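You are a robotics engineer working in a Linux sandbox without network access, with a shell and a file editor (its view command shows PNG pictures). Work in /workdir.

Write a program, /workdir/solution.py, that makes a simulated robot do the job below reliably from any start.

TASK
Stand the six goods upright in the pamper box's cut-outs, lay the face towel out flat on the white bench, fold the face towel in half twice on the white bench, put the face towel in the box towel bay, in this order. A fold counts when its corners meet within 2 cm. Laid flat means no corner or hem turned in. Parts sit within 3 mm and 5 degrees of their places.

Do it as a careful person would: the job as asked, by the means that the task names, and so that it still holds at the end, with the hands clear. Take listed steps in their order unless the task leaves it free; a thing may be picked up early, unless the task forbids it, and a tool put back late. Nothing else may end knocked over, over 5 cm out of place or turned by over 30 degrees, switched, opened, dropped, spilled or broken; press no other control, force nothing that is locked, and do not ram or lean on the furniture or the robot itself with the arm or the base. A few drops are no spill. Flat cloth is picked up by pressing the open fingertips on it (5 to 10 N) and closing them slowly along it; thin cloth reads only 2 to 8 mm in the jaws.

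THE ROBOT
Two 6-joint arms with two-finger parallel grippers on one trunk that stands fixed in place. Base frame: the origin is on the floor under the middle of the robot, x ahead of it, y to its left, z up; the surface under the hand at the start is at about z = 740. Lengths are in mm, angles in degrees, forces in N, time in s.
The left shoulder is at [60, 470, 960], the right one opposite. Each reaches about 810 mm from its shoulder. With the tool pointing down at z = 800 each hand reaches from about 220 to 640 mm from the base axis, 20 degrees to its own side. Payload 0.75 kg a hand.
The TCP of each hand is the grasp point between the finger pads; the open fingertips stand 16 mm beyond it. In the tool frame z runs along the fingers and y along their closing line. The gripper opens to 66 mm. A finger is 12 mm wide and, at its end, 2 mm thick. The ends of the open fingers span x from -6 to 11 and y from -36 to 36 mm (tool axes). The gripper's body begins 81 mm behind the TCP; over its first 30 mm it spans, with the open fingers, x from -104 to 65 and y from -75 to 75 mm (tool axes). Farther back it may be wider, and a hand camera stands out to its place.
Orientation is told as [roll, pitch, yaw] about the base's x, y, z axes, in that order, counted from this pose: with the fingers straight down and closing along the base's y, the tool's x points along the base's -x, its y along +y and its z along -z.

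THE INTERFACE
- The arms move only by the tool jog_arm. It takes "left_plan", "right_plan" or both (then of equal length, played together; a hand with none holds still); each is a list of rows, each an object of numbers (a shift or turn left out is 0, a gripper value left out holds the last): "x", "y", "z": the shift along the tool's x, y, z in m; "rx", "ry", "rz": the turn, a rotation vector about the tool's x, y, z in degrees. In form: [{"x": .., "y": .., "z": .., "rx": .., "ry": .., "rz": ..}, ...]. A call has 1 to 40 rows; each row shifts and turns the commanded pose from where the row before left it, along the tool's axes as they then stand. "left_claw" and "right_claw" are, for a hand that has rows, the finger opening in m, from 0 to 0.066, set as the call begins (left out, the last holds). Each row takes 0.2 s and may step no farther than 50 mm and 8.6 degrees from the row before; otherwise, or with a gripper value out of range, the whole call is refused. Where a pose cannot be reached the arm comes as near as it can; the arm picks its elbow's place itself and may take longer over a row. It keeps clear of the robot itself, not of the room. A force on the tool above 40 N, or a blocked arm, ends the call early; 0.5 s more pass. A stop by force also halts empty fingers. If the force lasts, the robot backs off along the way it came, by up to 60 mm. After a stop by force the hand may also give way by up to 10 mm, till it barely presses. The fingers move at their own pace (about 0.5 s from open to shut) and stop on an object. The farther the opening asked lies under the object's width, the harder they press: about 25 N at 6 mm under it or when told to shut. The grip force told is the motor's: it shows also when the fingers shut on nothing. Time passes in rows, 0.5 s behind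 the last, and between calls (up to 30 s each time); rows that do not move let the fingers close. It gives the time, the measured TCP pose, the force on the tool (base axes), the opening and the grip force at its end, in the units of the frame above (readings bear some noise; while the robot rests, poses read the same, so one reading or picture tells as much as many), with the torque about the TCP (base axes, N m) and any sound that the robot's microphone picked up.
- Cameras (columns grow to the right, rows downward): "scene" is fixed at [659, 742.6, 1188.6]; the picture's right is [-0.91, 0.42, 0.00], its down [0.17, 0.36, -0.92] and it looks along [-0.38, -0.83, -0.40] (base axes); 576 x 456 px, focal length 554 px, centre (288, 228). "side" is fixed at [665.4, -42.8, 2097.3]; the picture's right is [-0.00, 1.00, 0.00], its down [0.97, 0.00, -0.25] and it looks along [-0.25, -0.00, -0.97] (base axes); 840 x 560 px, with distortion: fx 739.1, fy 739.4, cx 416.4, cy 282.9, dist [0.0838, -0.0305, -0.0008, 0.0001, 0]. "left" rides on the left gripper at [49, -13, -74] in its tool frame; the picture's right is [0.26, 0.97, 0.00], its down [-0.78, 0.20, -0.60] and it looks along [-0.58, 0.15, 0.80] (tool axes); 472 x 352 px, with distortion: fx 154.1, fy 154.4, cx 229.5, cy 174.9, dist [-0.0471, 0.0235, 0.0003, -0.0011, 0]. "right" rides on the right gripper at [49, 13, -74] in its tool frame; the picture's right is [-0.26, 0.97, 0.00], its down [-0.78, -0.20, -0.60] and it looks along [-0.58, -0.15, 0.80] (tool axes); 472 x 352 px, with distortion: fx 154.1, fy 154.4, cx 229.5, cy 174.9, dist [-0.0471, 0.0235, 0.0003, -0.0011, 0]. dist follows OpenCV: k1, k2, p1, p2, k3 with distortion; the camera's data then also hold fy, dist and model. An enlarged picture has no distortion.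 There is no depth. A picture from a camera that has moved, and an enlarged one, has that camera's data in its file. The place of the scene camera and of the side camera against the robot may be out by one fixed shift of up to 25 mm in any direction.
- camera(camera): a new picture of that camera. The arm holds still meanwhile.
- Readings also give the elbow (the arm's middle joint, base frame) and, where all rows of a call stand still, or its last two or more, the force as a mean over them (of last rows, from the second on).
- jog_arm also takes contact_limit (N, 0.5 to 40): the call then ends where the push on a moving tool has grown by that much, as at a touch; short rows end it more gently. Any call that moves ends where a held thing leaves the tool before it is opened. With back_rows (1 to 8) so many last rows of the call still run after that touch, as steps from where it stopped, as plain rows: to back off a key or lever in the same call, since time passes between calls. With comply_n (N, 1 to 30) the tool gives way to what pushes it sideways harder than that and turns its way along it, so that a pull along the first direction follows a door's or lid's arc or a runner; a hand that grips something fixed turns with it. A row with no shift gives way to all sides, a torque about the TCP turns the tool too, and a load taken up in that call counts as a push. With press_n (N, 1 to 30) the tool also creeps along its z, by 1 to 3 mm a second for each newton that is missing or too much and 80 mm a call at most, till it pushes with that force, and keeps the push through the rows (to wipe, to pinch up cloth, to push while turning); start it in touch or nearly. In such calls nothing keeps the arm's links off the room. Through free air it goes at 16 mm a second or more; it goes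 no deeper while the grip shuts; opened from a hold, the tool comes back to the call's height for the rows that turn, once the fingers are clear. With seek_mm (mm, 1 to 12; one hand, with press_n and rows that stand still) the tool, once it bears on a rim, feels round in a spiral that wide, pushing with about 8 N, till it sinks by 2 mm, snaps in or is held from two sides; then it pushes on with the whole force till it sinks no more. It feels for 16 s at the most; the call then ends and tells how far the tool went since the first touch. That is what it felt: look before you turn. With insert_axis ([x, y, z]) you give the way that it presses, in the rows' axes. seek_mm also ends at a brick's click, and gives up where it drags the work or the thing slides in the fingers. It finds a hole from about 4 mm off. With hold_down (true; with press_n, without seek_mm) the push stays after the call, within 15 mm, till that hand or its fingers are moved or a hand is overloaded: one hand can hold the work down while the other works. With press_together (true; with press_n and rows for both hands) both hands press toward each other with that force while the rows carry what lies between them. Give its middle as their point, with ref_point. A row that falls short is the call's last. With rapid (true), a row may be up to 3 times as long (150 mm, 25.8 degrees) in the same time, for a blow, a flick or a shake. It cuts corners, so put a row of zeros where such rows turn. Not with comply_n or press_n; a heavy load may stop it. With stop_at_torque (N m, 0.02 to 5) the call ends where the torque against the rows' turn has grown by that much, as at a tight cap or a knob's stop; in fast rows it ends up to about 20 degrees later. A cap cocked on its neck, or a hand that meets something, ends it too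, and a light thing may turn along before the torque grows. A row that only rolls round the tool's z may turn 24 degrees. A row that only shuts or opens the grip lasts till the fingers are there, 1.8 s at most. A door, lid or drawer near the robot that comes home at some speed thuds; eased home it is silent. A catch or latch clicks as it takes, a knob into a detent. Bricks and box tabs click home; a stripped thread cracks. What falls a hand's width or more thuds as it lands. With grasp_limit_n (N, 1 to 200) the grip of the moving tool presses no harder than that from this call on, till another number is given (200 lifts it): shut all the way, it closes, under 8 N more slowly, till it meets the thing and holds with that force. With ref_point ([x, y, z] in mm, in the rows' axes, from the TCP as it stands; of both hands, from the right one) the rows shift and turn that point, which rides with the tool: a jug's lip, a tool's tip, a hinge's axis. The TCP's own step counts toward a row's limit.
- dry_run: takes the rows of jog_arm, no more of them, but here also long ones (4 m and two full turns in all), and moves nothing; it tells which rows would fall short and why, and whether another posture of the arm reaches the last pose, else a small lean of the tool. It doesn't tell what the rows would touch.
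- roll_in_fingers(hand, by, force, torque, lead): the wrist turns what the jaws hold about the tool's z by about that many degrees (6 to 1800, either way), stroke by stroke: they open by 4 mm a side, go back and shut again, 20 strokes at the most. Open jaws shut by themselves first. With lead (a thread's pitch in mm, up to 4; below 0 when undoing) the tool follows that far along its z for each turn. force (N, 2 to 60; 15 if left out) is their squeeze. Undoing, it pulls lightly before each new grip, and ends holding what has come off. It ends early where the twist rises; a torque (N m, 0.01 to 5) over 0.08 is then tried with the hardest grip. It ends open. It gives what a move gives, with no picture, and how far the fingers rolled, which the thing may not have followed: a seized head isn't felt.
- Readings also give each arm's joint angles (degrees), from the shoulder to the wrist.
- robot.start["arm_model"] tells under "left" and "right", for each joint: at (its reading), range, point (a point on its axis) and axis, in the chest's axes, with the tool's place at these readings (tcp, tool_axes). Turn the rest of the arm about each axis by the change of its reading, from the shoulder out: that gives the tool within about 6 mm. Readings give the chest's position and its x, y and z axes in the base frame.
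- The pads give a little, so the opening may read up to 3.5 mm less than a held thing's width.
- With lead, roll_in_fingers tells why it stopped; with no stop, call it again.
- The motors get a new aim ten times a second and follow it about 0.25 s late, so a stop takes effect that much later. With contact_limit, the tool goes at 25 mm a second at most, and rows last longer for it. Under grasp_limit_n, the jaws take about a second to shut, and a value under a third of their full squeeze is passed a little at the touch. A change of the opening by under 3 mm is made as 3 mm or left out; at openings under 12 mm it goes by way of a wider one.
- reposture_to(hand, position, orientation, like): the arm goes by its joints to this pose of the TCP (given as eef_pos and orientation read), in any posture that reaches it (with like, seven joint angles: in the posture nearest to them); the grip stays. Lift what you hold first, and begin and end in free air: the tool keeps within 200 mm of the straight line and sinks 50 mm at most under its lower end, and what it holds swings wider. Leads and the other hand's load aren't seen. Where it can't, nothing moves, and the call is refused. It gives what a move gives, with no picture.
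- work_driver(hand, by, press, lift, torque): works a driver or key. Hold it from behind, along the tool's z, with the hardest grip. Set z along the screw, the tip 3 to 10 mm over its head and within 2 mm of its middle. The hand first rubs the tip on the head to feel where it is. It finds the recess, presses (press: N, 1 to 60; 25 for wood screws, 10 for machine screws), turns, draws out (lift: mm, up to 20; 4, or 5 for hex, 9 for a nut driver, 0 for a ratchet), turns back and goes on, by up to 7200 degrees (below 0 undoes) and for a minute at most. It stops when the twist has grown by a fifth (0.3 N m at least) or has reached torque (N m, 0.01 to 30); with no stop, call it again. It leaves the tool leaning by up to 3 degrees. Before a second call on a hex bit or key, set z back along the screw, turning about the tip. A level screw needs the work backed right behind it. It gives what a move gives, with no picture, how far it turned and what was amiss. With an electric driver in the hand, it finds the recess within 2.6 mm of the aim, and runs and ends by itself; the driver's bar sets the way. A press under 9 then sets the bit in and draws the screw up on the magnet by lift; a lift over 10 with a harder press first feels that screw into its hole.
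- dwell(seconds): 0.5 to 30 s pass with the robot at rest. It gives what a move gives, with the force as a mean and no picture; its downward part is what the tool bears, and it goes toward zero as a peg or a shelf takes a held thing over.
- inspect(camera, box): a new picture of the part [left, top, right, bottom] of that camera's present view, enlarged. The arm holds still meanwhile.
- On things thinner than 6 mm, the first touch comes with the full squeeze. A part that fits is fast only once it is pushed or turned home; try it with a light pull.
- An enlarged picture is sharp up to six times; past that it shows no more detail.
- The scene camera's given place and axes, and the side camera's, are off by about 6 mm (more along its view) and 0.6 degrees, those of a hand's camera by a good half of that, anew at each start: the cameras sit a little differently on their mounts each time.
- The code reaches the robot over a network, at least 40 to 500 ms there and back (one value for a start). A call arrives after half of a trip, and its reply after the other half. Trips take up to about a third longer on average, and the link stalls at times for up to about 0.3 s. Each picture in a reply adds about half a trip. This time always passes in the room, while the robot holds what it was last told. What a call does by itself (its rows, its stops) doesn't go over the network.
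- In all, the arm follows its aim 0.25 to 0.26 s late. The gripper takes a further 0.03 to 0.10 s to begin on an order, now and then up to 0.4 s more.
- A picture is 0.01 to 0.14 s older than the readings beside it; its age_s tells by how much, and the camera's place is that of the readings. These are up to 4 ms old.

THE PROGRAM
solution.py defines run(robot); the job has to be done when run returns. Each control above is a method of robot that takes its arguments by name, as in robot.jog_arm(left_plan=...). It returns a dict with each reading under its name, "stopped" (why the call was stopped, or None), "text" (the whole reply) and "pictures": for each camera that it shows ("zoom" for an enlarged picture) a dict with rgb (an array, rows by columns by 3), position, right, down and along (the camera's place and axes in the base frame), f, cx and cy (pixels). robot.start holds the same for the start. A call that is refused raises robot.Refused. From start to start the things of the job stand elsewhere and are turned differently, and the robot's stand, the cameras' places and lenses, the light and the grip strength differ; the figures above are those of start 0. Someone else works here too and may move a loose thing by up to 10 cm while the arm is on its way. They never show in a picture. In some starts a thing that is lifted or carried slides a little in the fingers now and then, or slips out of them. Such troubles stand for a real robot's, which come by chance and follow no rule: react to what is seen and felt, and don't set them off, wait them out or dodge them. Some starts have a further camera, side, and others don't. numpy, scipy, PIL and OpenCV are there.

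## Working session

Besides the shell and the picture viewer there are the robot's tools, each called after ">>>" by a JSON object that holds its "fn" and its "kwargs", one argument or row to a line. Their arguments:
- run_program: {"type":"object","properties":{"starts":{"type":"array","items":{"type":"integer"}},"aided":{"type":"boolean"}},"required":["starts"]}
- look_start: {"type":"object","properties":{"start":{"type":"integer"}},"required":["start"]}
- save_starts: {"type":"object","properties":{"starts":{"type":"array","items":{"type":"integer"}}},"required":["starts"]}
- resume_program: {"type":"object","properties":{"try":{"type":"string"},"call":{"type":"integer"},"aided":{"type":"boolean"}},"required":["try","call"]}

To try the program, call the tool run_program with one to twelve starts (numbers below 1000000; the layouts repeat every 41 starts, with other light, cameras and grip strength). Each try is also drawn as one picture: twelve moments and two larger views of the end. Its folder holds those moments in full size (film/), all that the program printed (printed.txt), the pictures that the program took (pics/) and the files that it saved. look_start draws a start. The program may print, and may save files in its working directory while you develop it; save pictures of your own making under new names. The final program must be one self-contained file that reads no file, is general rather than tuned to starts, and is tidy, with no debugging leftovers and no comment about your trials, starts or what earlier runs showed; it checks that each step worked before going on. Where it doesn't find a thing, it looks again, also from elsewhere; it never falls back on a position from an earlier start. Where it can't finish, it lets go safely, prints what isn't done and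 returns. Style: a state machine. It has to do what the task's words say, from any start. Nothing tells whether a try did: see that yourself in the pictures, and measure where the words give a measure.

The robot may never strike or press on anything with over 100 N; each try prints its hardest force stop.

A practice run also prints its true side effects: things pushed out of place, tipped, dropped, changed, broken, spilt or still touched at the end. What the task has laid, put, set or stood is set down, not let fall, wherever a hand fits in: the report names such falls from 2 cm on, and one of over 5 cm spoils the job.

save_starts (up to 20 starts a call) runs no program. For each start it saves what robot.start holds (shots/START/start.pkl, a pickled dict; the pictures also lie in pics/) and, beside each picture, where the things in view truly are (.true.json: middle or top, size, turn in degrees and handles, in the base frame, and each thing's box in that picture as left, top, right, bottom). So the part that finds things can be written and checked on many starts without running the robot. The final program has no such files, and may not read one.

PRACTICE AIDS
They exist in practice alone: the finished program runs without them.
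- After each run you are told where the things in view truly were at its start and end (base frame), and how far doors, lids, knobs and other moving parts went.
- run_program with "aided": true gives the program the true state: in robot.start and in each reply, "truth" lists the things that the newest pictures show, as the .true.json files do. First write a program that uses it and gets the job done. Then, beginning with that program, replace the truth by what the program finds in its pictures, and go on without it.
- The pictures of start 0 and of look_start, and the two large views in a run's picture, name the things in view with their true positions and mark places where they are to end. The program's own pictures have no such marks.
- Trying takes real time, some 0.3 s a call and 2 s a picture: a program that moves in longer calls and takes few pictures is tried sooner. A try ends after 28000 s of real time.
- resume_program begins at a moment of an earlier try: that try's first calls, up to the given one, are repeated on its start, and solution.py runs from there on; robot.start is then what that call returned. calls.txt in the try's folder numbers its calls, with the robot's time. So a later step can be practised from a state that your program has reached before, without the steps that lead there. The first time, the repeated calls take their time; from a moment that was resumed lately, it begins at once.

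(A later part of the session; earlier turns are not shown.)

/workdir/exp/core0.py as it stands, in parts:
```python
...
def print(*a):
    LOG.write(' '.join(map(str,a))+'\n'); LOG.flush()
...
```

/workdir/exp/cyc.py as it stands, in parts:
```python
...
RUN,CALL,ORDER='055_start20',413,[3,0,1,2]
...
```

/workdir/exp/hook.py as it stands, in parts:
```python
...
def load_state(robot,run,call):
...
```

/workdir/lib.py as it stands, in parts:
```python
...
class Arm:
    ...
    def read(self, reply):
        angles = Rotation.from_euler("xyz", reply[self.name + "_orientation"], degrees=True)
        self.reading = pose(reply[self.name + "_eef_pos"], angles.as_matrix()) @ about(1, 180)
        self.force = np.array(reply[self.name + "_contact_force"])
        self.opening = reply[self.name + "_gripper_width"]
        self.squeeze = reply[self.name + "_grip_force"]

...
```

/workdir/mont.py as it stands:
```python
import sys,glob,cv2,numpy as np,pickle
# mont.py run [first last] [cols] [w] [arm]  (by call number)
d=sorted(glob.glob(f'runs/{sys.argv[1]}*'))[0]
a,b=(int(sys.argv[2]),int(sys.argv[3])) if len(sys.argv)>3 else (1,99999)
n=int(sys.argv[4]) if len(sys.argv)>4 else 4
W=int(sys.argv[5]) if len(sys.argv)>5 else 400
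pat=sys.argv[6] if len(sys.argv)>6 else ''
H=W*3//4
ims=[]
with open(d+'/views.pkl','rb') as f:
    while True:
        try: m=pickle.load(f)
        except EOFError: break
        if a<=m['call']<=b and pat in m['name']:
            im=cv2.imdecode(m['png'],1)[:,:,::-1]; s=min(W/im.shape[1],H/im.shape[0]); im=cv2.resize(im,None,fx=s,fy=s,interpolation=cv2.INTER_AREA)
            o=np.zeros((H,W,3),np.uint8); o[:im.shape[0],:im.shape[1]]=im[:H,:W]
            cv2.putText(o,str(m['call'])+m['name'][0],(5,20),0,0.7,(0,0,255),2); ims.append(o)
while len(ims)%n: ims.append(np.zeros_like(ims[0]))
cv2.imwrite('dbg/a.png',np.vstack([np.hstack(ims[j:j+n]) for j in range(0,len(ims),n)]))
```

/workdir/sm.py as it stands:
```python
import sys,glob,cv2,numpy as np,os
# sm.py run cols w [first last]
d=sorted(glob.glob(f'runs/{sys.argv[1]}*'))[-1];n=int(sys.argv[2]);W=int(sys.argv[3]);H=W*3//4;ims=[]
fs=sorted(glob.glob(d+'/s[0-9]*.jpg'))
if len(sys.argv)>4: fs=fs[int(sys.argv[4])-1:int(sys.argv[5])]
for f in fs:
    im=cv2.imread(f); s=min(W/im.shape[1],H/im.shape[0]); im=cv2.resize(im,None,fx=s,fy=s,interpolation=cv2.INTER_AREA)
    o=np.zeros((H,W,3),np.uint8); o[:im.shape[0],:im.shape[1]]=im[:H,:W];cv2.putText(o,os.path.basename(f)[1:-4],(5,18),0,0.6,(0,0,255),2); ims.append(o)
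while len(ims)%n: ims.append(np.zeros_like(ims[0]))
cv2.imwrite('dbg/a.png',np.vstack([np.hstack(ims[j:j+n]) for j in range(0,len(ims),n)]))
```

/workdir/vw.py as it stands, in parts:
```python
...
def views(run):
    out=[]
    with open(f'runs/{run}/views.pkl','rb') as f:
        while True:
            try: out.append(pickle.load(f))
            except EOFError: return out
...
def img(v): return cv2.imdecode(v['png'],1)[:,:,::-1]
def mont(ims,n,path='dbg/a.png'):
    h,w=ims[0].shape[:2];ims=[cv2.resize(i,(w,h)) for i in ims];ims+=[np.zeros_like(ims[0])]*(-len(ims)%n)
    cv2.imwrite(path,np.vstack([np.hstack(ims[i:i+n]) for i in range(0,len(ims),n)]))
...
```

```bash
cd /workdir; cat src/30_view.py src/40_find.py; cat sum.py; ls runs | tail -30 | tr '\n' ' '
```

```text
# ------------------------------------------------------------------ pictures


def sample(image, pixels):
    """The image at pixel positions, counted from its corner."""
    flat = (np.reshape(pixels, (-1, 2)) - 0.5).astype(np.float32)
    rows = -(-len(flat) // 1000)
    table = np.resize(flat, (rows, 1000, 2))
    values = cv2.remap(image, table, None, cv2.INTER_LINEAR, borderMode=cv2.BORDER_REPLICATE)
    return values.reshape(rows * 1000, -1)[:len(flat)].reshape(np.shape(pixels)[:-1] + image.shape[2:])


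class View:
    """One picture of a hand camera."""

    def __init__(self, picture, arm):
        self.arm, self.reading, self.opening = arm, arm.reading, arm.opening
        self.rgb = np.asarray(picture["rgb"])
        self.lens = Lens(picture)
        self.smooth = cv2.GaussianBlur(self.rgb.astype(np.float32), (0, 0), 0.6)
        white = cv2.GaussianBlur(cv2.dilate(self.smooth.max(2), np.ones((25, 25))), (0, 0), 10) + 20
        red, green, blue = cv2.split(self.smooth / white[..., None])
        self.tones = cv2.merge([(red + green + blue) / 3, 1.5 * (red - green), 1.5 * (blue - green)])
        self.locate()

    def locate(self):
        self.hand = self.arm.truly(self.reading)
        self.eye = self.hand @ self.arm.camera

    def project(self, points):
        return self.lens.project((np.asarray(points, float) - self.eye[:3, 3]) @ self.eye[:3, :3])

    def ground(self, pixels, z):
        rays = self.lens.rays(pixels) @ self.eye[:3, :3].T
        return self.eye[:3, 3] + rays * (z - self.eye[2, 3]) / np.minimum(rays[:, 2:], -0.02)

    def inside(self, pixels, border=2):
        return ((pixels > border) & (pixels < self.lens.size - border)).all(-1)

    def unhidden(self, points, others=(), margin=1.5):
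        """Which points are in the picture and behind neither the fingers nor the other (shape, pose)s."""
        free = self.inside(self.project(points))
        for shape, T in [(fingers(self.opening), self.hand), *others]:
            back = inverse(T)
            free[free] = ~hidden(apply(back, points[free]), apply(back, self.eye[:3, 3]), shape.solids, margin)
        return free

    @cached_property
    def colours(self):
        """Logarithmic brightness, redness and blueness of each pixel against the bench's white."""
        grid = np.stack(np.meshgrid(*[np.linspace(3, n - 3, 40) for n in self.lens.size]), -1).reshape(-1, 2)
        spots = self.ground(grid, BENCH)
        on_bench = (abs(spots[:, 0] - 560) < 280) & (abs(spots[:, 1]) < 600)
        logs = np.log(self.smooth + 8)
        red, green, blue = cv2.split(logs)
        colours = cv2.merge([logs.max(2), red - green, blue - green])
        found = sample(colours, grid[on_bench] if on_bench.sum() > 50 else grid)
        found = found[(found[:, 0] > np.percentile(found[:, 0], 90) - 0.5) & (abs(found[:, 1] - 0.03) < 0.25)]
        return colours - (np.median(found, 0) if len(found) else np.float32([5.2, 0, 0]))

    @cached_property
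    def teal(self):
        """Positive where a pixel has the towel's colour."""
        _, red, blue = cv2.split(self.colours)
        strong = cv2.blur(((red < -0.27) & (abs(blue) < 0.13)).astype(np.float32), (31, 31)) > 0.02
        return np.where(strong, np.minimum(-0.14 - red, 0.13 - abs(blue - 0.02)), -0.1).astype(np.float32)

    def edges(self, shape, T, others=()):
        """The shape's edge points that should show: own points, pixels, normals in the picture, light."""
        points, along, light = shape.seen_from(apply(inverse(T), self.eye[:3, 3]))
        world = apply(T, points)
        pixels = self.project(world)
        keep = self.inside(pixels) if others is None else self.unhidden(world, others)
        normals = unit(self.project(apply(T, points + 0.1 * along)) - pixels)[:, ::-1] * [1, -1]
        light = np.sign(((self.project(apply(T, points + 0.1 * light)) - pixels) * normals).sum(1).round(9))
        return points[keep], pixels[keep], normals[keep], light[keep]

    def contrast(self, pixels, normals, light, gap=1.0):
        """How clearly the picture changes across these pixels."""
        step = sample(self.tones, pixels + gap * normals) - sample(self.tones, pixels - gap * normals)
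        return np.where(light == 0, np.linalg.norm(step, axis=-1), np.maximum(step[..., 0] * light, 0))

    def nearest_edges(self, pixels, normals, light, window):
        """For each pixel the clearest near edge along its normal, and how much to trust it."""
        steps = np.arange(-window - 0.5, window + 0.6, 0.5)
        lines = pixels[:, None] + steps[:, None] * normals[:, None]
        strength = self.contrast(lines, normals[:, None], light[:, None]) * self.inside(lines, 1)
        before, here, after = strength[:, :-2], strength[:, 1:-1], strength[:, 2:]
        merit = (here >= before) * (here > after) * here / (here + 0.1) * np.exp(-(steps[1:-1] / window) ** 2)
        best = np.arange(len(pixels)), merit.argmax(1)
        before, here, after = before[best], here[best], after[best]
        fine = (0.25 * (after - before) / np.maximum(2 * here - before - after, 1e-6)).clip(-0.25, 0.25)
        trust = np.clip((here - 0.02) / 0.04, 0, 1) * (merit[best] > 0)
        return pixels + (steps[1:-1][best[1]] + fine)[:, None] * normals, trust


def fit(shape, start, views, spread, windows=(8, 5, 3, 2), others=()):
    """Move a shape until its edges lie on those in the views.

    `spread` tells how far it may stray from `start` in each of its six freedoms. Gives the pose,
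    the share of its edge points that were met, and their number.
    """
    spread = np.array(spread, float)
    free = np.flatnonzero(spread)
    change = np.zeros(6)
    for window in windows:
        matches = []
        for view in views:
            points, pixels, normals, light = view.edges(shape, start @ nudge(change), others)
            if len(points):
                matches.append((view, points, normals, *view.nearest_edges(pixels, normals, light, window)))
        if not matches:
            return start, 0.0, 0
        trust = np.concatenate([match[4] for match in matches])

        def misses(change):
            T = start @ nudge(change)
            return np.concatenate([((v.project(apply(T, p)) - found) * n).sum(1) for v, p, n, found, _ in matches])

        miss = misses(change)
        slopes = np.transpose([(misses(change + 0.01 * np.eye(6)[k]) - miss) / 0.01 for k in free])
        move = np.zeros(len(free))
        for scale in np.array([0.6, 0.4, 0.3, 0.2, 0.2, 0.2]) * window:
            weight = trust / (1 + ((miss + slopes @ move) / scale) ** 2) / (0.5 * window) ** 2
            firm = (slopes.T * weight) @ slopes + np.diag(spread[free] ** -2)
            move = -np.linalg.solve(firm, slopes.T @ (weight * miss) + change[free] / spread[free] ** 2)
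        change[free] += move
    met = trust * (abs(misses(change)) < 0.8)
    return start @ nudge(change), float(met.mean()), int(met.sum())

# ------------------------------------------------------------------ finding the box and the goods


class Chart:
    """A grid over part of the bench, with x down its rows and y along its columns."""

    def __init__(self, low, high, cell):
        self.low, self.cell = np.array(low, float), cell
        axes = [np.arange(a, b, cell) for a, b in zip(low, high)]
        self.spots = np.stack(np.meshgrid(*axes, indexing="ij"), -1)

    def paint(self, view, image, z, others=()):
        """The image as it would lie at height z, and the cells that the view shows."""
        points = level(self.spots.reshape(-1, 2), z)
        shown = view.unhidden(points, others) & (unit(points - view.eye[:3, 3])[:, 2] < -0.4)
        return sample(image, view.project(points).reshape(self.spots.shape)), shown.reshape(self.spots.shape[:2])


def fit_camera(arm, views):
    """Find how the hand camera sits on its mount, from the fingers in its pictures."""
    mount = difference(arm.camera_as_told, arm.camera)
    for window in (14, 8, 4, 2, 2):
        matches = []
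        for view in views:
            points, pixels, normals, light = view.edges(fingers(view.opening), view.hand, None)
            matches.append((view, points, normals, *view.nearest_edges(pixels, normals, light, window)))

        def misses(mount):
            arm.camera = arm.camera_as_told @ nudge(mount)
            for view in views:
                view.locate()
            found = [((v.project(apply(v.hand, p)) - at) * n).sum(1) * trust for v, p, n, at, trust in matches]
            return np.concatenate([np.concatenate(found) / len(views), mount / [3, 3, 6, 0.3, 0.3, 0.3]])

        mount = least_squares(misses, mount, loss="cauchy", f_scale=window / 6).x
        misses(mount)
    return np.median([fit(fingers(v.opening), v.hand, [v], [1e-3] * 6, (2,), None)[1] for v in views])


def box_guesses(views, count=4):
    """Likely poses of the box, from where the bench is green and where it is cream."""
    chart = Chart((100, -750), (950, 750), 6)
    green, cream, seen = np.zeros((3, *chart.spots.shape[:2]), np.float32)
    for view in views:
        colours, shown = chart.paint(view, view.colours, BENCH + 25)
        bright, red, blue = cv2.split(colours)
        green += shown * (red < -0.04) * (blue < 0.05) * ((bright < -0.6) | (red < -0.3))
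        cream += shown * (bright > -0.6) * (blue < -0.07) * (abs(red) < 0.2)
        seen += shown
    green, cream = green / np.maximum(seen, 1), cream / np.maximum(seen, 1)
    plain = (seen > 0) - green
    spots = level(Chart((-210, -210), (211, 211), 6).spots.reshape(-1, 2), 0)
    scores = []
    for yaw in range(0, 360, 6):
        x, y, _ = apply(about(2, -yaw), spots).T.reshape(3, 71, 71)
        box = (abs(x) < 100) & (abs(y) < 165)
        bay, insert = box & (y < 33), (abs(x) < 90) & (abs(y - 97) < 56)
        around = (abs(x) < 125) & (abs(y) < 190) & ~box
        parts = (green, 1.0 * bay - insert - around + 2.0 * (box & ~bay & ~insert)), (plain, -1.0 * bay), (cream, insert)
        scores.append(sum(cv2.filter2D(a, -1, np.float32(k), borderType=cv2.BORDER_CONSTANT) for a, k in parts))
    scores, guesses = np.array(scores), []
    for _ in range(count):
        k, i, j = np.unravel_index(scores.argmax(), scores.shape)
        if scores[k, i, j] > 150:
            guesses.append(upright([*chart.spots[i, j], BENCH], 6 * k))
        scores[np.arange(k - 3, k + 4) % 60, max(i - 8, 0):i + 9, max(j - 8, 0):j + 9] = 0
    return guesses


def sight_box(view, guess, doubt, others=()):
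    """The box's pose as one view has it when the arm's readings may be `doubt` degrees off, or None."""
    best = (None, 0.0, 0)
    tilts = [(0, 0)] + [(a, b) for a in (-doubt, doubt) for b in (-doubt, doubt)] * (doubt > 1.5)
    for pitch, yaw in tilts:
        start = view.eye @ nudge([0, 0, 0, pitch, yaw, 0]) @ inverse(view.eye) @ guess
        found = fit(BOX, start, [view], np.array([8, 8, 6, 1.5, 1.5, 2]) * doubt, (16, 12, 8, 5, 3, 2, 2), others)
        best = max(best, found, key=lambda result: result[1] * result[2])
        if best[1] > 0.8:
            break
    return best[0] if best[1] > 0.62 and best[2] > 110 else None


def fit_joints(sightings, box):
    """Find the joints' offsets and the box's pose from (view, box in the camera's frame) pairs."""
    arms = list({view.arm.name: view.arm for view, _ in sightings}.values())
    insert = pose([0, 80, INSERT_TOP])
    spread = np.array([0.5, 0.5, 0.8, 0.2, 0.2, 0.12])

    def misses(x):
        for arm, offsets in zip(arms, x[3:].reshape(-1, 6)):
            arm.offsets = offsets.copy()
        for view, _ in sightings:
            view.locate()
        true = upright([x[0], x[1], BENCH], x[2]) @ insert
        found = [difference(true, view.eye @ seen @ insert) / spread for view, seen in sightings]
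        return np.concatenate([*found, x[3:] / 2.5])

    x = np.concatenate([box[:2, 3], [yaw_of(box)], *[arm.offsets for arm in arms]])
    x = least_squares(misses, x, loss="soft_l1").x
    return upright([x[0], x[1], BENCH], x[2]), misses(x)[:6 * len(sightings)].reshape(-1, 6)


def best_of(shape, poses, views, others=()):
    """Of poses that differ only by a shift, the one whose edges show best, and its merit."""
    merit, count = np.zeros(len(poses)), 8
    for view in views:
        points, pixels, normals, light = view.edges(shape, poses[0], others)
        if len(points):
            pick = slice(None, None, len(points) // 80 + 1)
            moved = view.project(apply(poses[0], points[pick]) + (poses[:, None, :3, 3] - poses[0, :3, 3]))
            across = view.contrast(moved, normals[pick], light[pick], 1.5)
            along = view.contrast(moved, normals[pick, ::-1] * [1, -1], 0, 1.5)
            clear = np.maximum(across - along, 0)
            merit += (clear / (clear + 0.08) * view.inside(moved)).sum(1)
            count += moved.shape[1]
    return poses[merit.argmax()], merit.max() / count


def settle(good, guesses, views, reach, others=()):
    """Fit a good that rests on the bench within `reach` of one of the guesses. Gives pose and share met."""
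    steps = np.linspace(-reach, reach, 13)
    shifts = sorted(([x, y, 0] for x in steps for y in steps), key=np.linalg.norm)
    tried = [best_of(good, np.array([shifted(T, s) for s in shifts]), views, others) for T in guesses]
    best = (guesses[0], 0.0, 0)
    for T, _ in sorted(tried, key=lambda entry: -entry[1])[:3]:
        flat = upright(T[:3, 3], 0)
        moved = Moved(good, inverse(flat) @ T)
        found, share, count = fit(moved, flat, views, [5, 5, 0, 0, 0, 6 * bool(good.period or lean_of(T) > 45)],
                                  (5, 3, 2, 2), others)
        best = max(best, (found @ moved.offset, share, count), key=lambda result: result[1])
    return best[0], best[1] * (best[2] > 25)


def good_mask(good, view):
    """Where the picture has the good's colour or, on the tin, the print of its lid."""
    bright, red, blue = cv2.split(view.colours)
    if good.tint:
        return np.float32((red > good.tint[0]) & (red < good.tint[1]) & (blue > good.tint[2]) & (blue < good.tint[3]))
    size = 2 * int(view.lens.focal[0] / 55) + 1
    paper = cv2.morphologyEx(bright, cv2.MORPH_CLOSE, np.ones((size, size)))
    return np.float32((paper - bright > 0.15) & (paper > -0.45) & (abs(red) < 0.09) & (abs(blue) < 0.09))


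def lying_poses(good, middle):
    """The ways in which a good may lie on its side with its middle over a point."""
    sides = (90, 0) if good.period == 180 else (90,)
    for side in sides:
        centre = at_height(middle, BENCH + good.width(side - 90) / 2)
        for yaw in range(0, 360, 12):
            yield upright(centre, yaw) @ about(1, 90) @ about(2, -side) @ pose([0, 0, -good.height / 2])


def find_good(good, views, box, others):
    """The pose of a good anywhere on the bench outside the box, or None."""
    chart = Chart((140, -760), (950, 760), 4)
    height = good.tint[4] if good.tint else good.height
    votes, seen = np.zeros((2, *chart.spots.shape[:2]), np.float32)
    for view in views:
        mask, shown = chart.paint(view, good_mask(good, view), BENCH + height)
        votes += mask * shown
        seen += shown
    local = apply(inverse(box), level(chart.spots.reshape(-1, 2), 0)).reshape(*seen.shape, 3)
    votes *= (abs(local[..., 0]) > 104) | (abs(local[..., 1]) > 169)
    votes /= np.maximum(seen, 1)
    around = cv2.blur(votes, (21, 21)) * 441 - cv2.blur(votes, (13, 13)) * 169
    votes = cv2.GaussianBlur(votes, (0, 0), min(good.radius, 20) / 8) - (0 if good.tint else around / 60)
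    best = (None, 0.45 if good.tint else 0.3)
    for _ in range(3):
        peak = np.unravel_index(votes.argmax(), votes.shape)
        if votes[peak] < 0.06 or best[1] > 0.6:
            break
        middle = at_height(chart.spots[peak], BENCH)
        votes[np.linalg.norm(chart.spots - middle[:2], axis=-1) < 35] = 0
        showing = [view for view in views if view.unhidden(middle[None] + UP * height, margin=4)[0]]
        showing = sorted(showing, key=lambda view: np.linalg.norm(view.eye[:3, 3] - middle) / view.lens.focal[0])[:3]
        found = settle(good, [upright(middle, yaw) for yaw in range(0, good.period or 1, 10)], showing, 18, others)
        if good.tint and found[1] < 0.7:
            lying, share = settle(good, list(lying_poses(good, middle)), showing, 18, others)
            found = max(found, (lying, share - 0.08), key=lambda result: result[1])
        best = max(best, found, key=lambda result: result[1])
        if not good.tint and best[0] is not None:
            break
    return best[0]
import sys,re,glob
# sum.py first last : compact story of each run
a,b=int(sys.argv[1]),int(sys.argv[2])
AB=dict(inspect_towel='i',choose_tips='t',spread='S',bring_flat='b',fold_once='F1',fold='F',bring_half='h',fold_again='F2',bring_quarter='q',stow='ST',return_box='R',park_box='P',survey='sv',recover='',choose='',pick='',insert='+',set_down='sd',shift_box='sb',calibrate='c',check_goods='cg')
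for d in sorted(glob.glob('runs/[0-9]*')):
    n=int(d[5:8])
    if not a<=n<=b: continue
    try: L=open(d+'/log.txt').read().splitlines()
    except Exception: print(d,'no log');continue
    out=[]
    for l in L:
        w=l.split()
        if w[2]=='==':
            t=AB.get(w[3],w[3])
            if t in('P','F','F1','F2','ST'): t+='@'+w[0]
            if t: out.append(t)
        elif w[2]=='TROUBLE': out.append('!!'+w[0]+'<'+' '.join(w[3:])[:46]+'>')
        elif w[2]=='laid': out.append('('+(re.search(r'open (\S+)',l) or [0,'?'])[1]+')')
        elif w[2]=='fold1': out.append(l[l.find('ERR')+15:] if 'ERR' in l else '')
        elif w[2] in('fold2','stowed'): out.append('{'+(re.search(r'SPREAD (\S+)',l) or [0,'BAD'])[1]+'}')
    print(d[5:],L[-1].split()[1]+'s',' '.join(out).replace('+ +','++').replace('+ +','++'))
050_start9 051_start13 051_start14 051_start16 051_start17 051_start18 051_start20 051_start21 051_start23 051_start24 051_start25 051_start27 051_start28 052_start20 053_start20 054_start20 055_start20 056_start20 057_start20 058_start20 059_start20 060_start20 061_start20 062_start20 063_start20 064_start20 065_start20 066_start20 067_start20 068_start20 
```

```bash
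cd /workdir; cat src/20_shapes.py; ls runs/051_start18 runs/051_start18/film
```

```text
# ------------------------------------------------------------------ shapes


def ring(diameter, sides=40):
    return np.array([toward(360 * k / sides)[:2] for k in range(sides)]) * diameter / 2


def oblong(x, y):
    return np.array([[-x, -y], [x, -y], [x, y], [-x, y]]) / 2


def level(outline, z):
    return np.column_stack([outline, np.full(len(outline), z)])


def hull(points):
    return np.unique(ConvexHull(points).equations.round(4), axis=0)


def prism(outline, low, high):
    return hull(np.vstack([level(outline, low), level(outline, high)]))


def edge(a, b, faces=(UP, UP), crease=True, light=0, bevel=0.0, step=3.0):
    """Points on the edge where two faces meet.

    Without `crease` it shows only as an outline. With light = 1 or -1 the picture is brighter or
    darker on the side to which the second face looks.
    """
    a, b = np.array(a, float), np.array(b, float)
    count = max(1, round(np.linalg.norm(b - a) / step))
    points = a + (np.arange(count)[:, None] + 0.5) / count * (b - a)
    rest = [*unit(b - a), *faces[0], *faces[1], crease, light, bevel]
    return np.column_stack([points, np.tile(rest, (count, 1))])


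def side_normals(outline):
    return np.cross(level(unit(np.roll(outline, -1, 0) - outline), 0), UP)


def rim(outline, z, cap=1, side=1, **options):
    corners = level(outline, z)
    ends = zip(corners, np.roll(corners, -1, 0), side_normals(outline))
    return np.vstack([edge(a, b, (cap * UP, side * n), **options) for a, b, n in ends])


def posts(outline, low, high, **options):
    normals = side_normals(outline)
    corners = zip(outline, np.roll(normals, 1, 0), normals)
    return np.vstack([edge([*c, low], [*c, high], (m, n), len(outline) < 9, **options) for c, m, n in corners])


def hidden(points, eye, solids, margin):
    """Which points lie behind one of the convex solids, grown by the margin."""
    found = np.zeros(len(points), bool)
    for planes in solids:
        depth = points @ planes[:, :3].T + planes[:, 3] - margin
        rate = (eye - points) @ planes[:, :3].T
        cross = -depth / np.where(abs(rate) < 1e-9, 1e-9, rate)
        enter = np.where(rate <= -1e-9, cross, 0).max(1).clip(0)
        leave = np.where(rate > -1e-9, cross, 1).min(1)
        found |= enter < leave
    return found


class Shape:
    """A thing as convex solids that hide and edges that show."""

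    def __init__(self, solids, edges):
        self.solids = solids
        self.edges = np.vstack(edges)

    def seen_from(self, eye):
        """The visible edge points, their directions and the directions to their brighter side."""
        points, along, first, second = np.split(self.edges[:, :12], 4, 1)
        crease, light, bevel = np.split(self.edges[:, 12:], 3, 1)
        ray = eye - points
        front = [(ray * face).sum(1) > 0 for face in (first, second)]
        outline = front[0] != front[1]
        across = unit(np.cross(along, ray))
        across *= np.sign((across * (first + second)).sum(1, keepdims=True))
        core = (first + second) / (1 + (first * second).sum(1, keepdims=True))
        points = points + bevel * (np.where(outline[:, None], across, unit(first + second)) - core)
        shown = outline | (front[0] & (crease[:, 0] > 0))
        shown[shown] = ~hidden(points[shown], eye, self.solids, -0.8)
        return points[shown], along[shown], (light * second)[shown]


class Moved(Shape):
    """A shape as told in another frame."""

    def __init__(self, shape, offset):
        self.shape, self.offset = shape, offset

    def seen_from(self, eye):
        points, along, light = self.shape.seen_from(apply(inverse(self.offset), eye))
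        return apply(self.offset, points), along @ self.offset[:3, :3].T, light @ self.offset[:3, :3].T


@lru_cache(maxsize=None)
def fingers(opening):
    """Both fingers in the tool's frame."""
    body = np.array([[8.3, 0, 16], [-1.4, 0, 16], [8.3, 2.1, 16], [-1.4, 2.1, 16],
                     [20, 0, -45], [-24, 0, -45], [28, 36, -45], [-24, 30, -45],
                     [24, 0, -80], [-40, 0, -80], [36, 60, -80], [-40, 60, -80]])
    lines = np.array([[[7.8, 0, 16], [-0.9, 0, 16], [0, -1, 0]],
                      [[-1.8, 0.1, 15], [-14.5, 3.7, -20], [0, -1, 0]],
                      [[8.5, 2.55, 15], [13.3, 13.4, -9], [1, 0, 0]]])
    solids, edges = [], []
    for mirror in ([1, 1, 1], [1, -1, 1]):
        aside = [0, opening / 2, 0]
        solids.append(hull((body + aside) * mirror))
        for a, b, out in lines:
            edges.append(edge((a + aside) * mirror, (b + aside) * mirror, (-UP, out * mirror), light=1, step=1))
    return Shape(solids, edges)


class Good(Shape):
    """A good as a stack of (outline, foot, top) parts; its frame lies in the middle of its foot.

    `period` is the turn after which it looks the same (0 if round), `grip` the height at which it
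    is held and `tint` the span of its redness and blueness with the height of that colour.
    """

    def __init__(self, name, parts, bevel, period, place, grip, tint, marks=()):
        edges = [rim(ring(diameter), z, light=-1, step=2) for diameter, z in marks]
        for outline, low, high in parts:
            edges += [rim(outline, low, cap=-1, crease=low > 0, bevel=bevel * (low == 0), step=2),
                      rim(outline, high, bevel=bevel, step=2),
                      posts(outline, low, high, bevel=bevel * (len(outline) < 9), step=2)]
        super().__init__([prism(*part) for part in parts], edges)
        self.name, self.period, self.grip, self.tint = name, period, grip, tint
        self.clear = 0.33 if tint else 0.28
        self.outline = parts[0][0]
        self.height = parts[-1][2]
        self.radius = float(np.linalg.norm(self.outline, axis=1).max())
        self.seat = pose([*place, HOLE_FLOOR])

    def width(self, facing):
        return float(np.ptp(self.outline @ toward(facing + 90)[:2]))

    def alike(self, T):
        return [T @ about(2, angle) for angle in range(0, 360, self.period or 15)]


BENCH = 740.0
WALL_TOP, INSERT_TOP, HOLE_FLOOR, BAY_FLOOR = 38.4, 31.0, 14.0, 4.0
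BAY_MIDDLE = np.array([0.0, -65.0, BAY_FLOOR])
GOODS = [
    Good("butter tin", [(ring(50), 0, 42)], 2.3, 0, (-61, 127.1), 35, None, marks=[(42, 42)]),
    Good("beeswax candle", [(ring(50.8, 6), 0, 48)], 1.5, 60, (61, 127.1), 38, (0.08, 0.4, -3, -0.65, 42)),
    Good("guest soap", [(oblong(58, 24), 0, 48)], 1.1, 180, (-2, 65.1), 37, (0.06, 0.28, 0.14, 0.5, 36)),
    Good("lip balm", [(ring(19), 0, 48), (ring(19), 48, 66)], 1.0, 0, (-66, 65.1), 50, (0.34, 2, -0.12, 0.4, 24)),
    Good("bath oil bottle", [(oblong(32, 32), 0, 62), (ring(21), 62, 82)], 1.3, 90, (1, 127.1), 52,
         (-1, -0.05, 0.15, 1, 50)),
    Good("salts tube", [(ring(28), 0, 76), (ring(23), 76, 88)], 1.0, 0, (65, 65.1), 62, (0.14, 0.36, -0.42, -0.07, 60)),
]


def box_shape():
    """The box, with its frame under its middle and the insert toward +y."""
    outer, inner = oblong(200.3, 330), oblong(191.8, 321.6)
    insert = oblong(191.8, 129.8) + [0, 95.9]
    solids = [prism(oblong(3.5, 330) + [x, 0], 1, WALL_TOP - 1) for x in (-98, 98)]
    solids += [prism(oblong(200, 3.5) + [0, y], 1, WALL_TOP - 1) for y in (-163, 163)]
    solids.append(prism(insert, 0, INSERT_TOP))
    wall = dict(crease=False, light=1, bevel=1.2, step=5)
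    inside = rim(inner, WALL_TOP, side=-1, **wall)
    edges = [rim(outer, WALL_TOP, **wall), rim(outer, 0, cap=-1, **wall), inside[inside[:, 1] > 45],
             rim(insert, BAY_FLOOR, cap=-1, crease=False, light=-1, step=4)[:48],
             rim(insert, INSERT_TOP, crease=False, light=-1, step=4)[:48],
             rim(insert, INSERT_TOP, light=-1, step=4)[48:]]
    for good in GOODS:
        hole = good.outline * (1 + 0.65 / abs(good.outline).max(0)) + good.seat[:2, 3]
        edges.append(rim(hole, INSERT_TOP, side=-1, light=-1))
    return Shape(solids, edges)


BOX = box_shape()
runs/051_start18:
calls.txt
film
film.png
log.txt
pics
printed.txt
replies.txt
s01_laid.jpg
s02_laid.jpg
s03_laid.jpg
solution.py
states.pkl
views.pkl

runs/051_start18/film:
00_0s.png
01_40s.png
02_64s.png
03_105s.png
04_133s.png
05_198s.png
06_250s.png
07_360s.png
08_455s.png
09_638s.png
10_748s.png
11_871s.png
```

```bash
cd /workdir; python3 sum.py 51 51 | cut -c1-420; grep -n -B12 -A6 "TROUBLE" runs/051_start21/log.txt | head -50 | cut -c1-200
```

```text
051_start13 867s c sv + sb +++++ cg P@195 i t i t S (0.99) i b F@265  [7.14 9.9] [-4.99 1.07] i h i h i h F@330 {31.4} i q i q ST@372 {90.0} inspect_bay R !!393<there is no way to hold the box> i t i t i
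051_start14 1026s c sv sb sd sb +++ !!159<the guest soap does not go into its cut-out> put_back sd ++++ cg P@242 i t i t i t S (0.98) i b i b F@366  [-2.91 6.04] [-2.03 -1.97] i h i h i h F@431 {22.4} i q i q ST@473 {21.9} inspect_bay R
051_start16 1083s c sv sb sv ++++++ cg P@177 i t i t i t i t i t S !!290<a pose is out of reach> i t S (0.99) i b i b F@358  [4.57 12.17] [-3.03 0.89] i h i h i h F@417 {27.7} i q i q ST@461 {18.2} inspect_bay R
051_start17 690s c sv ++++++ cg P@157 i t i t S (1.0) i b F@227  [5.79 11.11] [-5.08 3.9] i h i h i h F@289 {BAD} i q i q ST@333 {BAD} inspect_bay R
051_start18 870s c sv sb + sb +++++ cg P@176 i t i t S (0.67) i t i t i t S !!303<the fingers have no hold of the towel> i t S (0.82) i t i t S (0.96) i b i
051_start20 848s c sv sb sb ++++++ cg P@175 i t i t S (0.99) i b i b i b F@296  [0.98 11.0] [-8.01 4.99] i h i h i h F@360 {22.8} i q i q ST@403 {22.4} inspect_bay R
051_start21 350s c sv ++++++ cg P@157 !!164<stopped in row 15 (right hand): the arm was bl> P@168 !!170<the box is not where it was> P@174 !!176<the box is not where it was> P@180 !!182<the box is not where it was> P@186 !!188<the box is not where it was> P@192 !!194<the box is not where it was> P@198 !!200<the box is not where it was>
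051_start23 789s c sv sb ++++ sb ++ cg P@176 i t i t i t S (0.98) i b i b F@290  [10.2 14.87] [-4.85 11.06] i h i h i h F@349 {BAD} i q i q ST@390 {BAD} inspect_bay R
051_start24 869s c sv sb +++ !!126<there is no way to take the lip balm> sv !!138<there is no way to take the lip balm> sv +++ cg P@208 i t i t S (0.62) i t i t S !!313<stopped in row 9 (right hand): the held thing > i t i t S (0.73) i t i t S !!414<stopped in row 4 (right hand): the held thing > i t i
051_start25 839s c sv ++++++ cg P@157 i t i t S (1.0) i b i b F@253  [6.18 11.48] [-4.5 6.69] i h i h i h i h F@333 {25.1} i q i q ST@376 {40.5} inspect_bay R
051_start27 936s c sv sb ++++++ cg P@166 i t i t i t i t i t S (0.97) i b i b F@321  [6.04 9.98] [-6.98 6.03] i h i h i h F@380 {115.3} i q i q ST@422 {BAD} inspect_bay R
051_start28 612s c sv sb !!66<the butter tin is no longer where it was> sv !!92<the butter tin is no longer where it was> sv sv !!125<not all goods are to be seen> sv sv sv !!173<the butter tin is no longer where it was> sv sv sv sv sv sv !!250<not all goods are to be seen> sv sv sv sv !!305<not all goods are to be seen> sv sv sv sv !!360<not all goods are to be seen>
120-151   264 wall [0.54 1.18 -4.38 -0.08 0.27 -0.29]
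121-152   266 upright 0 salts tube [0.04 0.32 -11.89 -0.02 0.29 -0.26]
122-153   268 bottom salts tube [0.25 0.25 -17.78 -0.02 0.09 -0.13]
123-154   268 held salts tube [-0.19 0.04 0.09 -0.09 -0.19 0.0] 0.62 89
124-157   272 box [-0.18 -0.23 -0.15 0.19 0.05 -0.16] 1.00 129
125-157   272 seated salts tube [-0.8 -0.01 0.39 -0.1 -0.43 0.05] 0.75 116
126-157   272 == choose 
127-157   272 == check_goods 
128-157   272 == park_box 
129-159   280 box [2.27 -3.58 -0.46 -0.17 0.16 0.25] 0.86 178
130-162   285 wall [0.56 0.26 -0.53 -0.04 0.25 -0.17] 3.70
131-164   298 STOPPED stopped in row 15 (right hand): the arm was blocked; the commanded pose is now the measured one
132:164   298 TROUBLE stopped in row 15 (right hand): the arm was blocked; the commanded pose is now the measured one
133-164   298 == recover 
134-168   304 == park_box 
135-170   309 box [0.0 0.0 0.0 0.0 0.0 0.0] 0.00 0
136:170   309 TROUBLE the box is not where it was
137-170   309 == recover 
138-174   316 == park_box 
139-176   317 box [0.0 0.0 0.0 0.0 0.0 0.0] 0.00 0
140:176   317 TROUBLE the box is not where it was
141-176   317 == recover 
142-180   324 == park_box 
143-182   326 box [0.0 0.0 0.0 0.0 0.0 0.0] 0.00 0
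144:182   326 TROUBLE the box is not where it was
145-182   326 == recover 
146-186   332 == park_box 
147-188   334 box [0.0 0.0 0.0 0.0 0.0 0.0] 0.00 0
148:188   334 TROUBLE the box is not where it was
149-188   334 == recover 
150-192   340 == park_box 
151-194   342 box [0.0 0.0 0.0 0.0 0.0 0.0] 0.00 0
152:194   342 TROUBLE the box is not where it was
153-194   342 == recover 
154-198   348 == park_box 
155-200   350 box [0.0 0.0 0.0 0.0 0.0 0.0] 0.00 0
156:200   350 TROUBLE the box is not where it was
```

```bash
cd /workdir; grep -n -B9 -A12 "TROUBLE" runs/051_start28/log.txt | head -70 | cut -c1-170; cat v.sh; cat vw.py | head -40
```

```text
20- 58    98 wall [0.25 -0.34 1.23 -0.13 -0.12 0.17] 3.50
21- 59    99 slid [394.7 -114.7 740.0 yaw -77.6 lean 0.0] [391.3 -113.4 740.6 yaw -77.1 lean 0.3]
22- 62   102 box [0.82 -0.5 0.81 0.12 -0.04 -0.17] 1.00 122
23- 62   102 slid to [391.0 -114.3 740.0 yaw -77.2 lean 0.0]
24- 62   102 == choose 
25- 62   102 == pick 
26- 62   102 plan butter tin True 21.39 40 50.00
27- 64   105 close butter tin [2.91 -0.44 0.0 0.0 0.0 0.0] 0.38
28- 66   107 last [0.55 -0.03 0.0 0.0 0.0 0.0] 0.25
29: 66   107 TROUBLE the butter tin is no longer where it was
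30- 66   107 == recover 
31- 70   112 == survey 
32- 78   124 box [-0.71 -0.96 0.13 0.18 -0.04 0.35] 0.93 458
33- 78   124 found salts tube [355.4 -327.5 740.0 yaw 0.0 lean 0.0]
34- 78   124 found bath oil bottle [723.0 -330.5 740.0 yaw 71.1 lean 0.0]
35- 78   124 found lip balm [447.8 -370.3 740.0 yaw 0.0 lean 0.0]
36- 78   124 found guest soap [254.5 -314.8 740.0 yaw 35.0 lean 0.0]
37- 78   124 found beeswax candle [320.9 -401.3 740.0 yaw 14.2 lean 0.0]
38- 78   124 found butter tin None
39- 88   143 box [-0.67 3.02 0.15 0.0 0.02 -0.26] 0.93 26
40- 88   143 box [0.0 0.0 0.0 0.0 0.0 0.0] 0.00 0
41- 88   143 box [0.0 0.0 0.0 0.0 0.0 0.0] 0.00 0
42- 88   143 box [0.13 -0.65 -0.41 0.21 -0.18 -0.15] 0.95 465
43- 88   143 found butter tin [703.2 -201.0 740.0 yaw 0.0 lean 0.0]
44- 88   143 == choose 
45- 88   143 == pick 
46- 88   143 plan butter tin True 21.29 40 50.00
47- 90   149 close butter tin [3.14 -0.67 0.0 0.0 0.0 8.0] 0.38
48- 92   150 last [1.38 0.6 0.0 0.0 0.0 0.0] 0.23
49: 92   150 TROUBLE the butter tin is no longer where it was
50- 92   150 == recover 
51- 96   156 == survey 
52-104   167 box [-0.06 0.95 0.25 0.24 -0.03 0.13] 0.94 461
53-104   167 found salts tube [355.8 -327.3 740.0 yaw 0.0 lean 0.0]
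54-104   167 found bath oil bottle [726.1 -330.1 740.0 yaw 70.7 lean 0.0]
55-104   167 found lip balm [447.4 -370.7 740.0 yaw 0.0 lean 0.0]
56-104   167 found guest soap [254.9 -314.9 740.0 yaw 35.8 lean 0.0]
57-104   167 found beeswax candle [321.2 -401.2 740.0 yaw 13.9 lean 0.0]
58-104   167 found butter tin [755.2 -324.0 740.0 yaw 0.0 lean 0.0]
59-104   167 == choose 
60-104   167 == pick 
61-104   167 plan butter tin False 24.99 40 50.00
--
67-115   187 found lip balm [447.5 -370.4 740.0 yaw 0.0 lean 0.0]
68-115   187 found guest soap [254.0 -315.4 740.0 yaw 35.2 lean 0.0]
69-115   187 found beeswax candle [320.6 -402.0 740.0 yaw 15.5 lean 0.0]
70-115   187 found butter tin None
71-125   207 box [-1.23 3.13 0.18 0.01 0.01 -0.36] 0.93 26
72-125   207 box [0.0 0.0 0.0 0.0 0.0 0.0] 0.00 0
73-125   207 box [0.0 0.0 0.0 0.0 0.0 0.0] 0.00 0
74-125   207 box [-0.08 -0.86 -0.31 0.17 -0.19 -0.19] 0.96 470
75-125   207 found butter tin None
76:125   207 TROUBLE not all goods are to be seen
77-125   207 == recover 
78-129   212 == survey 
79-137   223 box [0.5 1.26 0.41 0.25 -0.07 0.21] 0.95 471
80-137   223 found salts tube [355.8 -327.6 740.0 yaw 0.0 lean 0.0]
81-137   223 found bath oil bottle [725.1 -330.2 740.0 yaw 70.9 lean 0.0]
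82-137   223 found lip balm [447.7 -370.5 740.0 yaw 0.0 lean 0.0]
83-137   223 found guest soap [254.7 -315.1 740.0 yaw 35.5 lean 0.0]
84-137   223 found beeswax candle [321.0 -401.4 740.0 yaw 13.3 lean 0.0]
85-137   223 found butter tin [754.7 -323.6 740.0 yaw 0.0 lean 0.0]
86-137   223 == choose 
87-137   223 == pick 
88-137   223 plan butter tin False 25.08 40 50.00
--
111-169   280 box [0.0 0.0 0.0 0.0 0.0 0.0] 0.00 0
112-169   280 box [0.0 0.0 0.0 0.0 0.0 0.0] 0.00 0
113-169   280 box [-0.26 -1.09 -0.33 0.2 -0.18 -0.23] 0.97 472
114-169   280 found butter tin [702.7 -200.7 740.0 yaw 0.0 lean 0.0]
#!/bin/sh
# v.sh RUN first last : hand views + snaps
cd /workdir; rm -f dbg/a.png dbg/b.png; python3 mont.py $1 $2 $3 ${4:-8} $((1600/${4:-8})) 2>/dev/null && mv dbg/a.png dbg/b.png; python3 sm.py $1 4 400 2>/dev/null; python3 -c "
import cv2,numpy as np,os
i=[cv2.imread(f) for f in('dbg/b.png','dbg/a.png') if os.path.exists(f)];w=min(x.shape[1] for x in i);cv2.imwrite('dbg/a.png',np.vstack([x[:,:w] for x in i]))"
import pickle,sys,cv2,numpy as np,re
def views(run):
    out=[]
    with open(f'runs/{run}/views.pkl','rb') as f:
        while True:
            try: out.append(pickle.load(f))
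            except EOFError: return out
def call_of(run,tag):
    return [int(l.split()[0]) for l in open(f'runs/{run}/log.txt') if tag in l]
def img(v): return cv2.imdecode(v['png'],1)[:,:,::-1]
def mont(ims,n,path='dbg/a.png'):
    h,w=ims[0].shape[:2];ims=[cv2.resize(i,(w,h)) for i in ims];ims+=[np.zeros_like(ims[0])]*(-len(ims)%n)
    cv2.imwrite(path,np.vstack([np.hstack(ims[i:i+n]) for i in range(0,len(ims),n)]))
if __name__=='__main__':
    ims=[]
    for r in sys.argv[2:]:
        c=call_of(r,sys.argv[1])
        if not c: continue
        v=[v for v in views(r) if v['call']<=c[-1]][-1];i=img(v).copy();print(i.shape);i=cv2.resize(i,(560,418));cv2.putText(i,r,(5,20),0,.6,(0,0,255),2);ims.append(i)
    mont(ims,3)
```

```bash
cd /workdir; cat > fm.py <<'E'
import sys,glob,cv2
from vw import mont
# fm.py RUN idx... : film frames
ims=[]
for a in sys.argv[1:]:
    r,ks=a.split(':');fs=sorted(glob.glob(f'runs/{r}/film/*.png'))
    for k in ks.split(','):
        i=cv2.imread(fs[int(k)]);i=cv2.resize(i,(520,int(520*i.shape[0]/i.shape[1])));cv2.putText(i,r+' '+fs[int(k)].split('/')[-1],(5,20),0,.6,(0,0,255),2);ims.append(i)
mont(ims,3)
E
python3 fm.py 051_start21:8,9,11 051_start28:0,2,11; grep -A12 -- "^--164 " runs/051_start21/replies.txt | cut -c1-200; grep -n "slid\|calib" runs/051_start21/log.txt | cut -c1-200
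```

```text
--164 clock: 297.6
left_eef_pos: [299.4, 430.8, 1016.5]
left_orientation: [0.3, 1.1, 0.1]
left_contact_force: [0.5, -1.2, -0.3]
left_wrist_torque: [-0.01, -0.02, -0.01]
left_gripper_width: 66.0
left_grip_force: 0.1
left_joint angles: [9.4, -20.7, 0.0, 119.4, -0.1, 82.4, 9.4]
left_elbow: [10.1, 478.1, 1261.9]
right_eef_pos: [428.9, -407.7, 793.6]
right_orientation: [2.9, 0.8, -84.0]
right_contact_force: [-5.4, -1.8, -1.8]
right_wrist_torque: [0.04, -0.26, 0.34]
2:  0     0 == calibrate 
3: 33    65 calib 12 [1.88 3.32 1.84 2.82 2.71 1.54 0.87 0.84 0.49 0.83 1.32 0.63] [0.66 -0.21 0.4 -0.27 0.86 3.14] [1.46 0.16 -0.24 -1.83 -1.82 -1.16]
```

View /workdir/dbg/a.png

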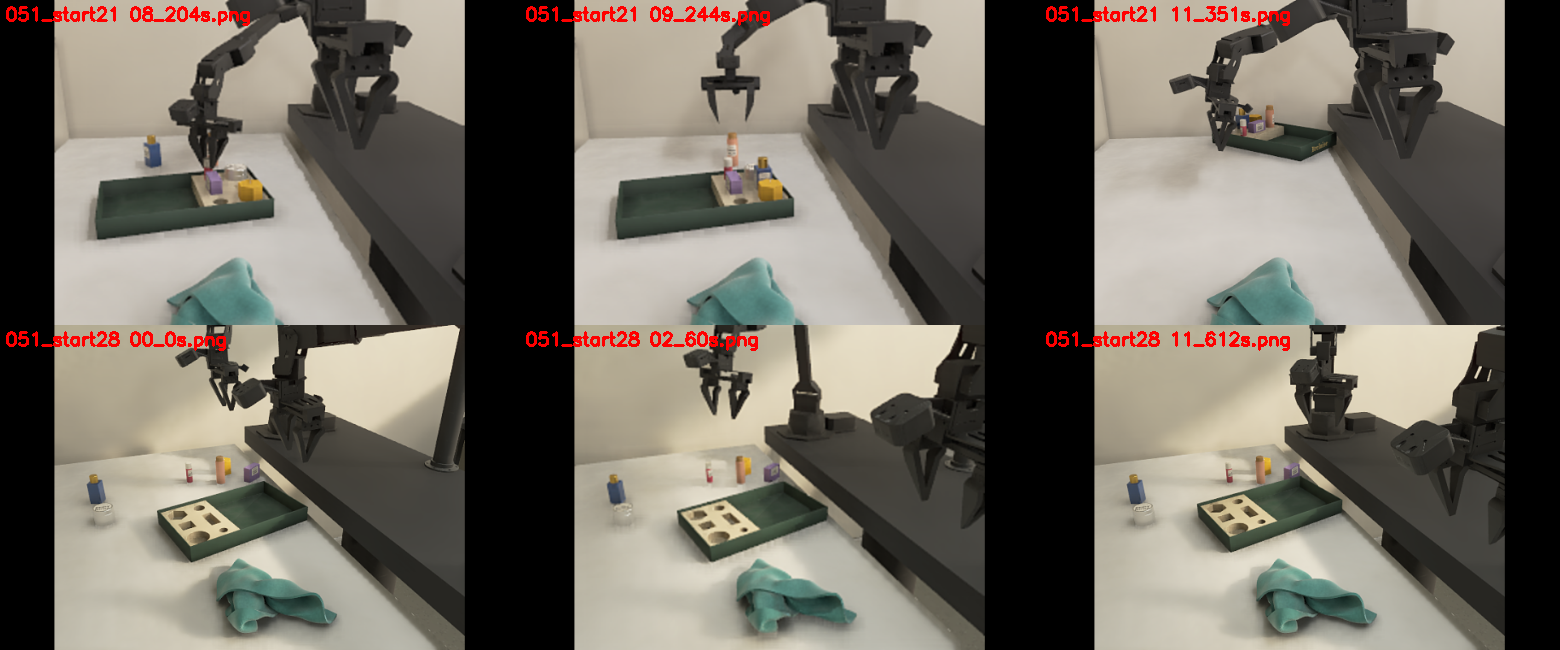

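```bash
cd /workdir; for k in 159 162 163 164; do grep -A20 -- "^--$k " runs/051_start21/replies.txt | grep -E "^--|right_eef|right_ori|right_joint|right_gripper|right_contact" | tr '\n' ' '; echo; done; grep -E "^ ?16[2-4]" runs/051_start21/calls.txt | cut -c1-300; python3 - <<'E'
import lib,numpy as np,pickle
exec(open('exp/hook.py').read(),lib.__dict__)
job,name=lib.load_state(None,'051_start21',157)
print(job.box.round(2),job.front,job.rig.right.limits.round())
E
```

```text
--159 taken --160 clock: 281.9 right_eef_pos: [504.6, -113.1, 801.6] right_orientation: [-0.5, -2.7, -171.7] right_contact_force: [-1.9, -2.3, 3.5] right_gripper_width: 19.8 right_joint angles: [38.1, 57.7, 0.0, 45.6, 1.7, 78.8, -150.6] 
--162 clock: 285.0 right_eef_pos: [504.9, -111.7, 780.9] right_orientation: [-0.4, -2.1, -171.7] right_contact_force: [-1.6, -2.2, 5.6] right_gripper_width: 3.7 right_joint angles: [38.3, 59.3, 0.0, 46.6, 1.4, 75.8, -150.3] 
--163 clock: 293.9 right_eef_pos: [438.7, -338.9, 780.8] right_orientation: [0.2, 2.0, -16.1] right_contact_force: [10.5, 4.5, -7.3] right_gripper_width: 6.8 right_joint angles: [18.5, 28.6, 0.0, 107.0, 1.8, 45.9, 33.3] --164 clock: 297.6 
--164 clock: 297.6 right_eef_pos: [428.9, -407.7, 793.6] right_orientation: [2.9, 0.8, -84.0] right_contact_force: [-5.4, -1.8, -1.8] right_gripper_width: 17.8 right_joint angles: [9.2, 21.4, 0.0, 117.0, 1.2, 38.7, 92.3] 
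162 285.0 s jog_arm
163 293.9 s jog_arm
164 297.6 s jog_arm
[[-1.9000e-01 -9.8000e-01  0.0000e+00  4.9682e+02]
 [ 9.8000e-01 -1.9000e-01  0.0000e+00 -4.5800e+00]
 [ 0.0000e+00  0.0000e+00  1.0000e+00  7.4000e+02]
 [ 0.0000e+00  0.0000e+00  0.0000e+00  1.0000e+00]] 252.83871335100807 [[-175.  175.]
 [ -93.   81.]
 [  -9.  167.]
 [-175.  175.]
 [-105.  126.]
 [-175.  175.]]
```

```bash
cd /workdir; python3 - <<'E'
from vw import *
V=views('051_start28')
ims=[]
for v in V:
    if v['call'] in (64,66,72,74,80,82):
        i=img(v).copy();print(v['call'],i.shape);i=cv2.resize(i,(530,395));cv2.putText(i,str(v['call']),(5,20),0,.6,(0,0,255),2);ims.append(i)
print([v['call'] for v in V][:40])
mont(ims[:9],3)
E
```

```text
64 (351, 472, 3)
66 (351, 472, 3)
72 (352, 472, 3)
74 (352, 472, 3)
80 (352, 472, 3)
82 (352, 472, 3)
[4, 5, 7, 9, 11, 13, 15, 17, 19, 22, 24, 26, 28, 30, 32, 37, 39, 41, 43, 45, 47, 49, 51, 53, 55, 62, 64, 66, 72, 74, 76, 78, 80, 82, 84, 86, 88, 90, 92, 98]
```

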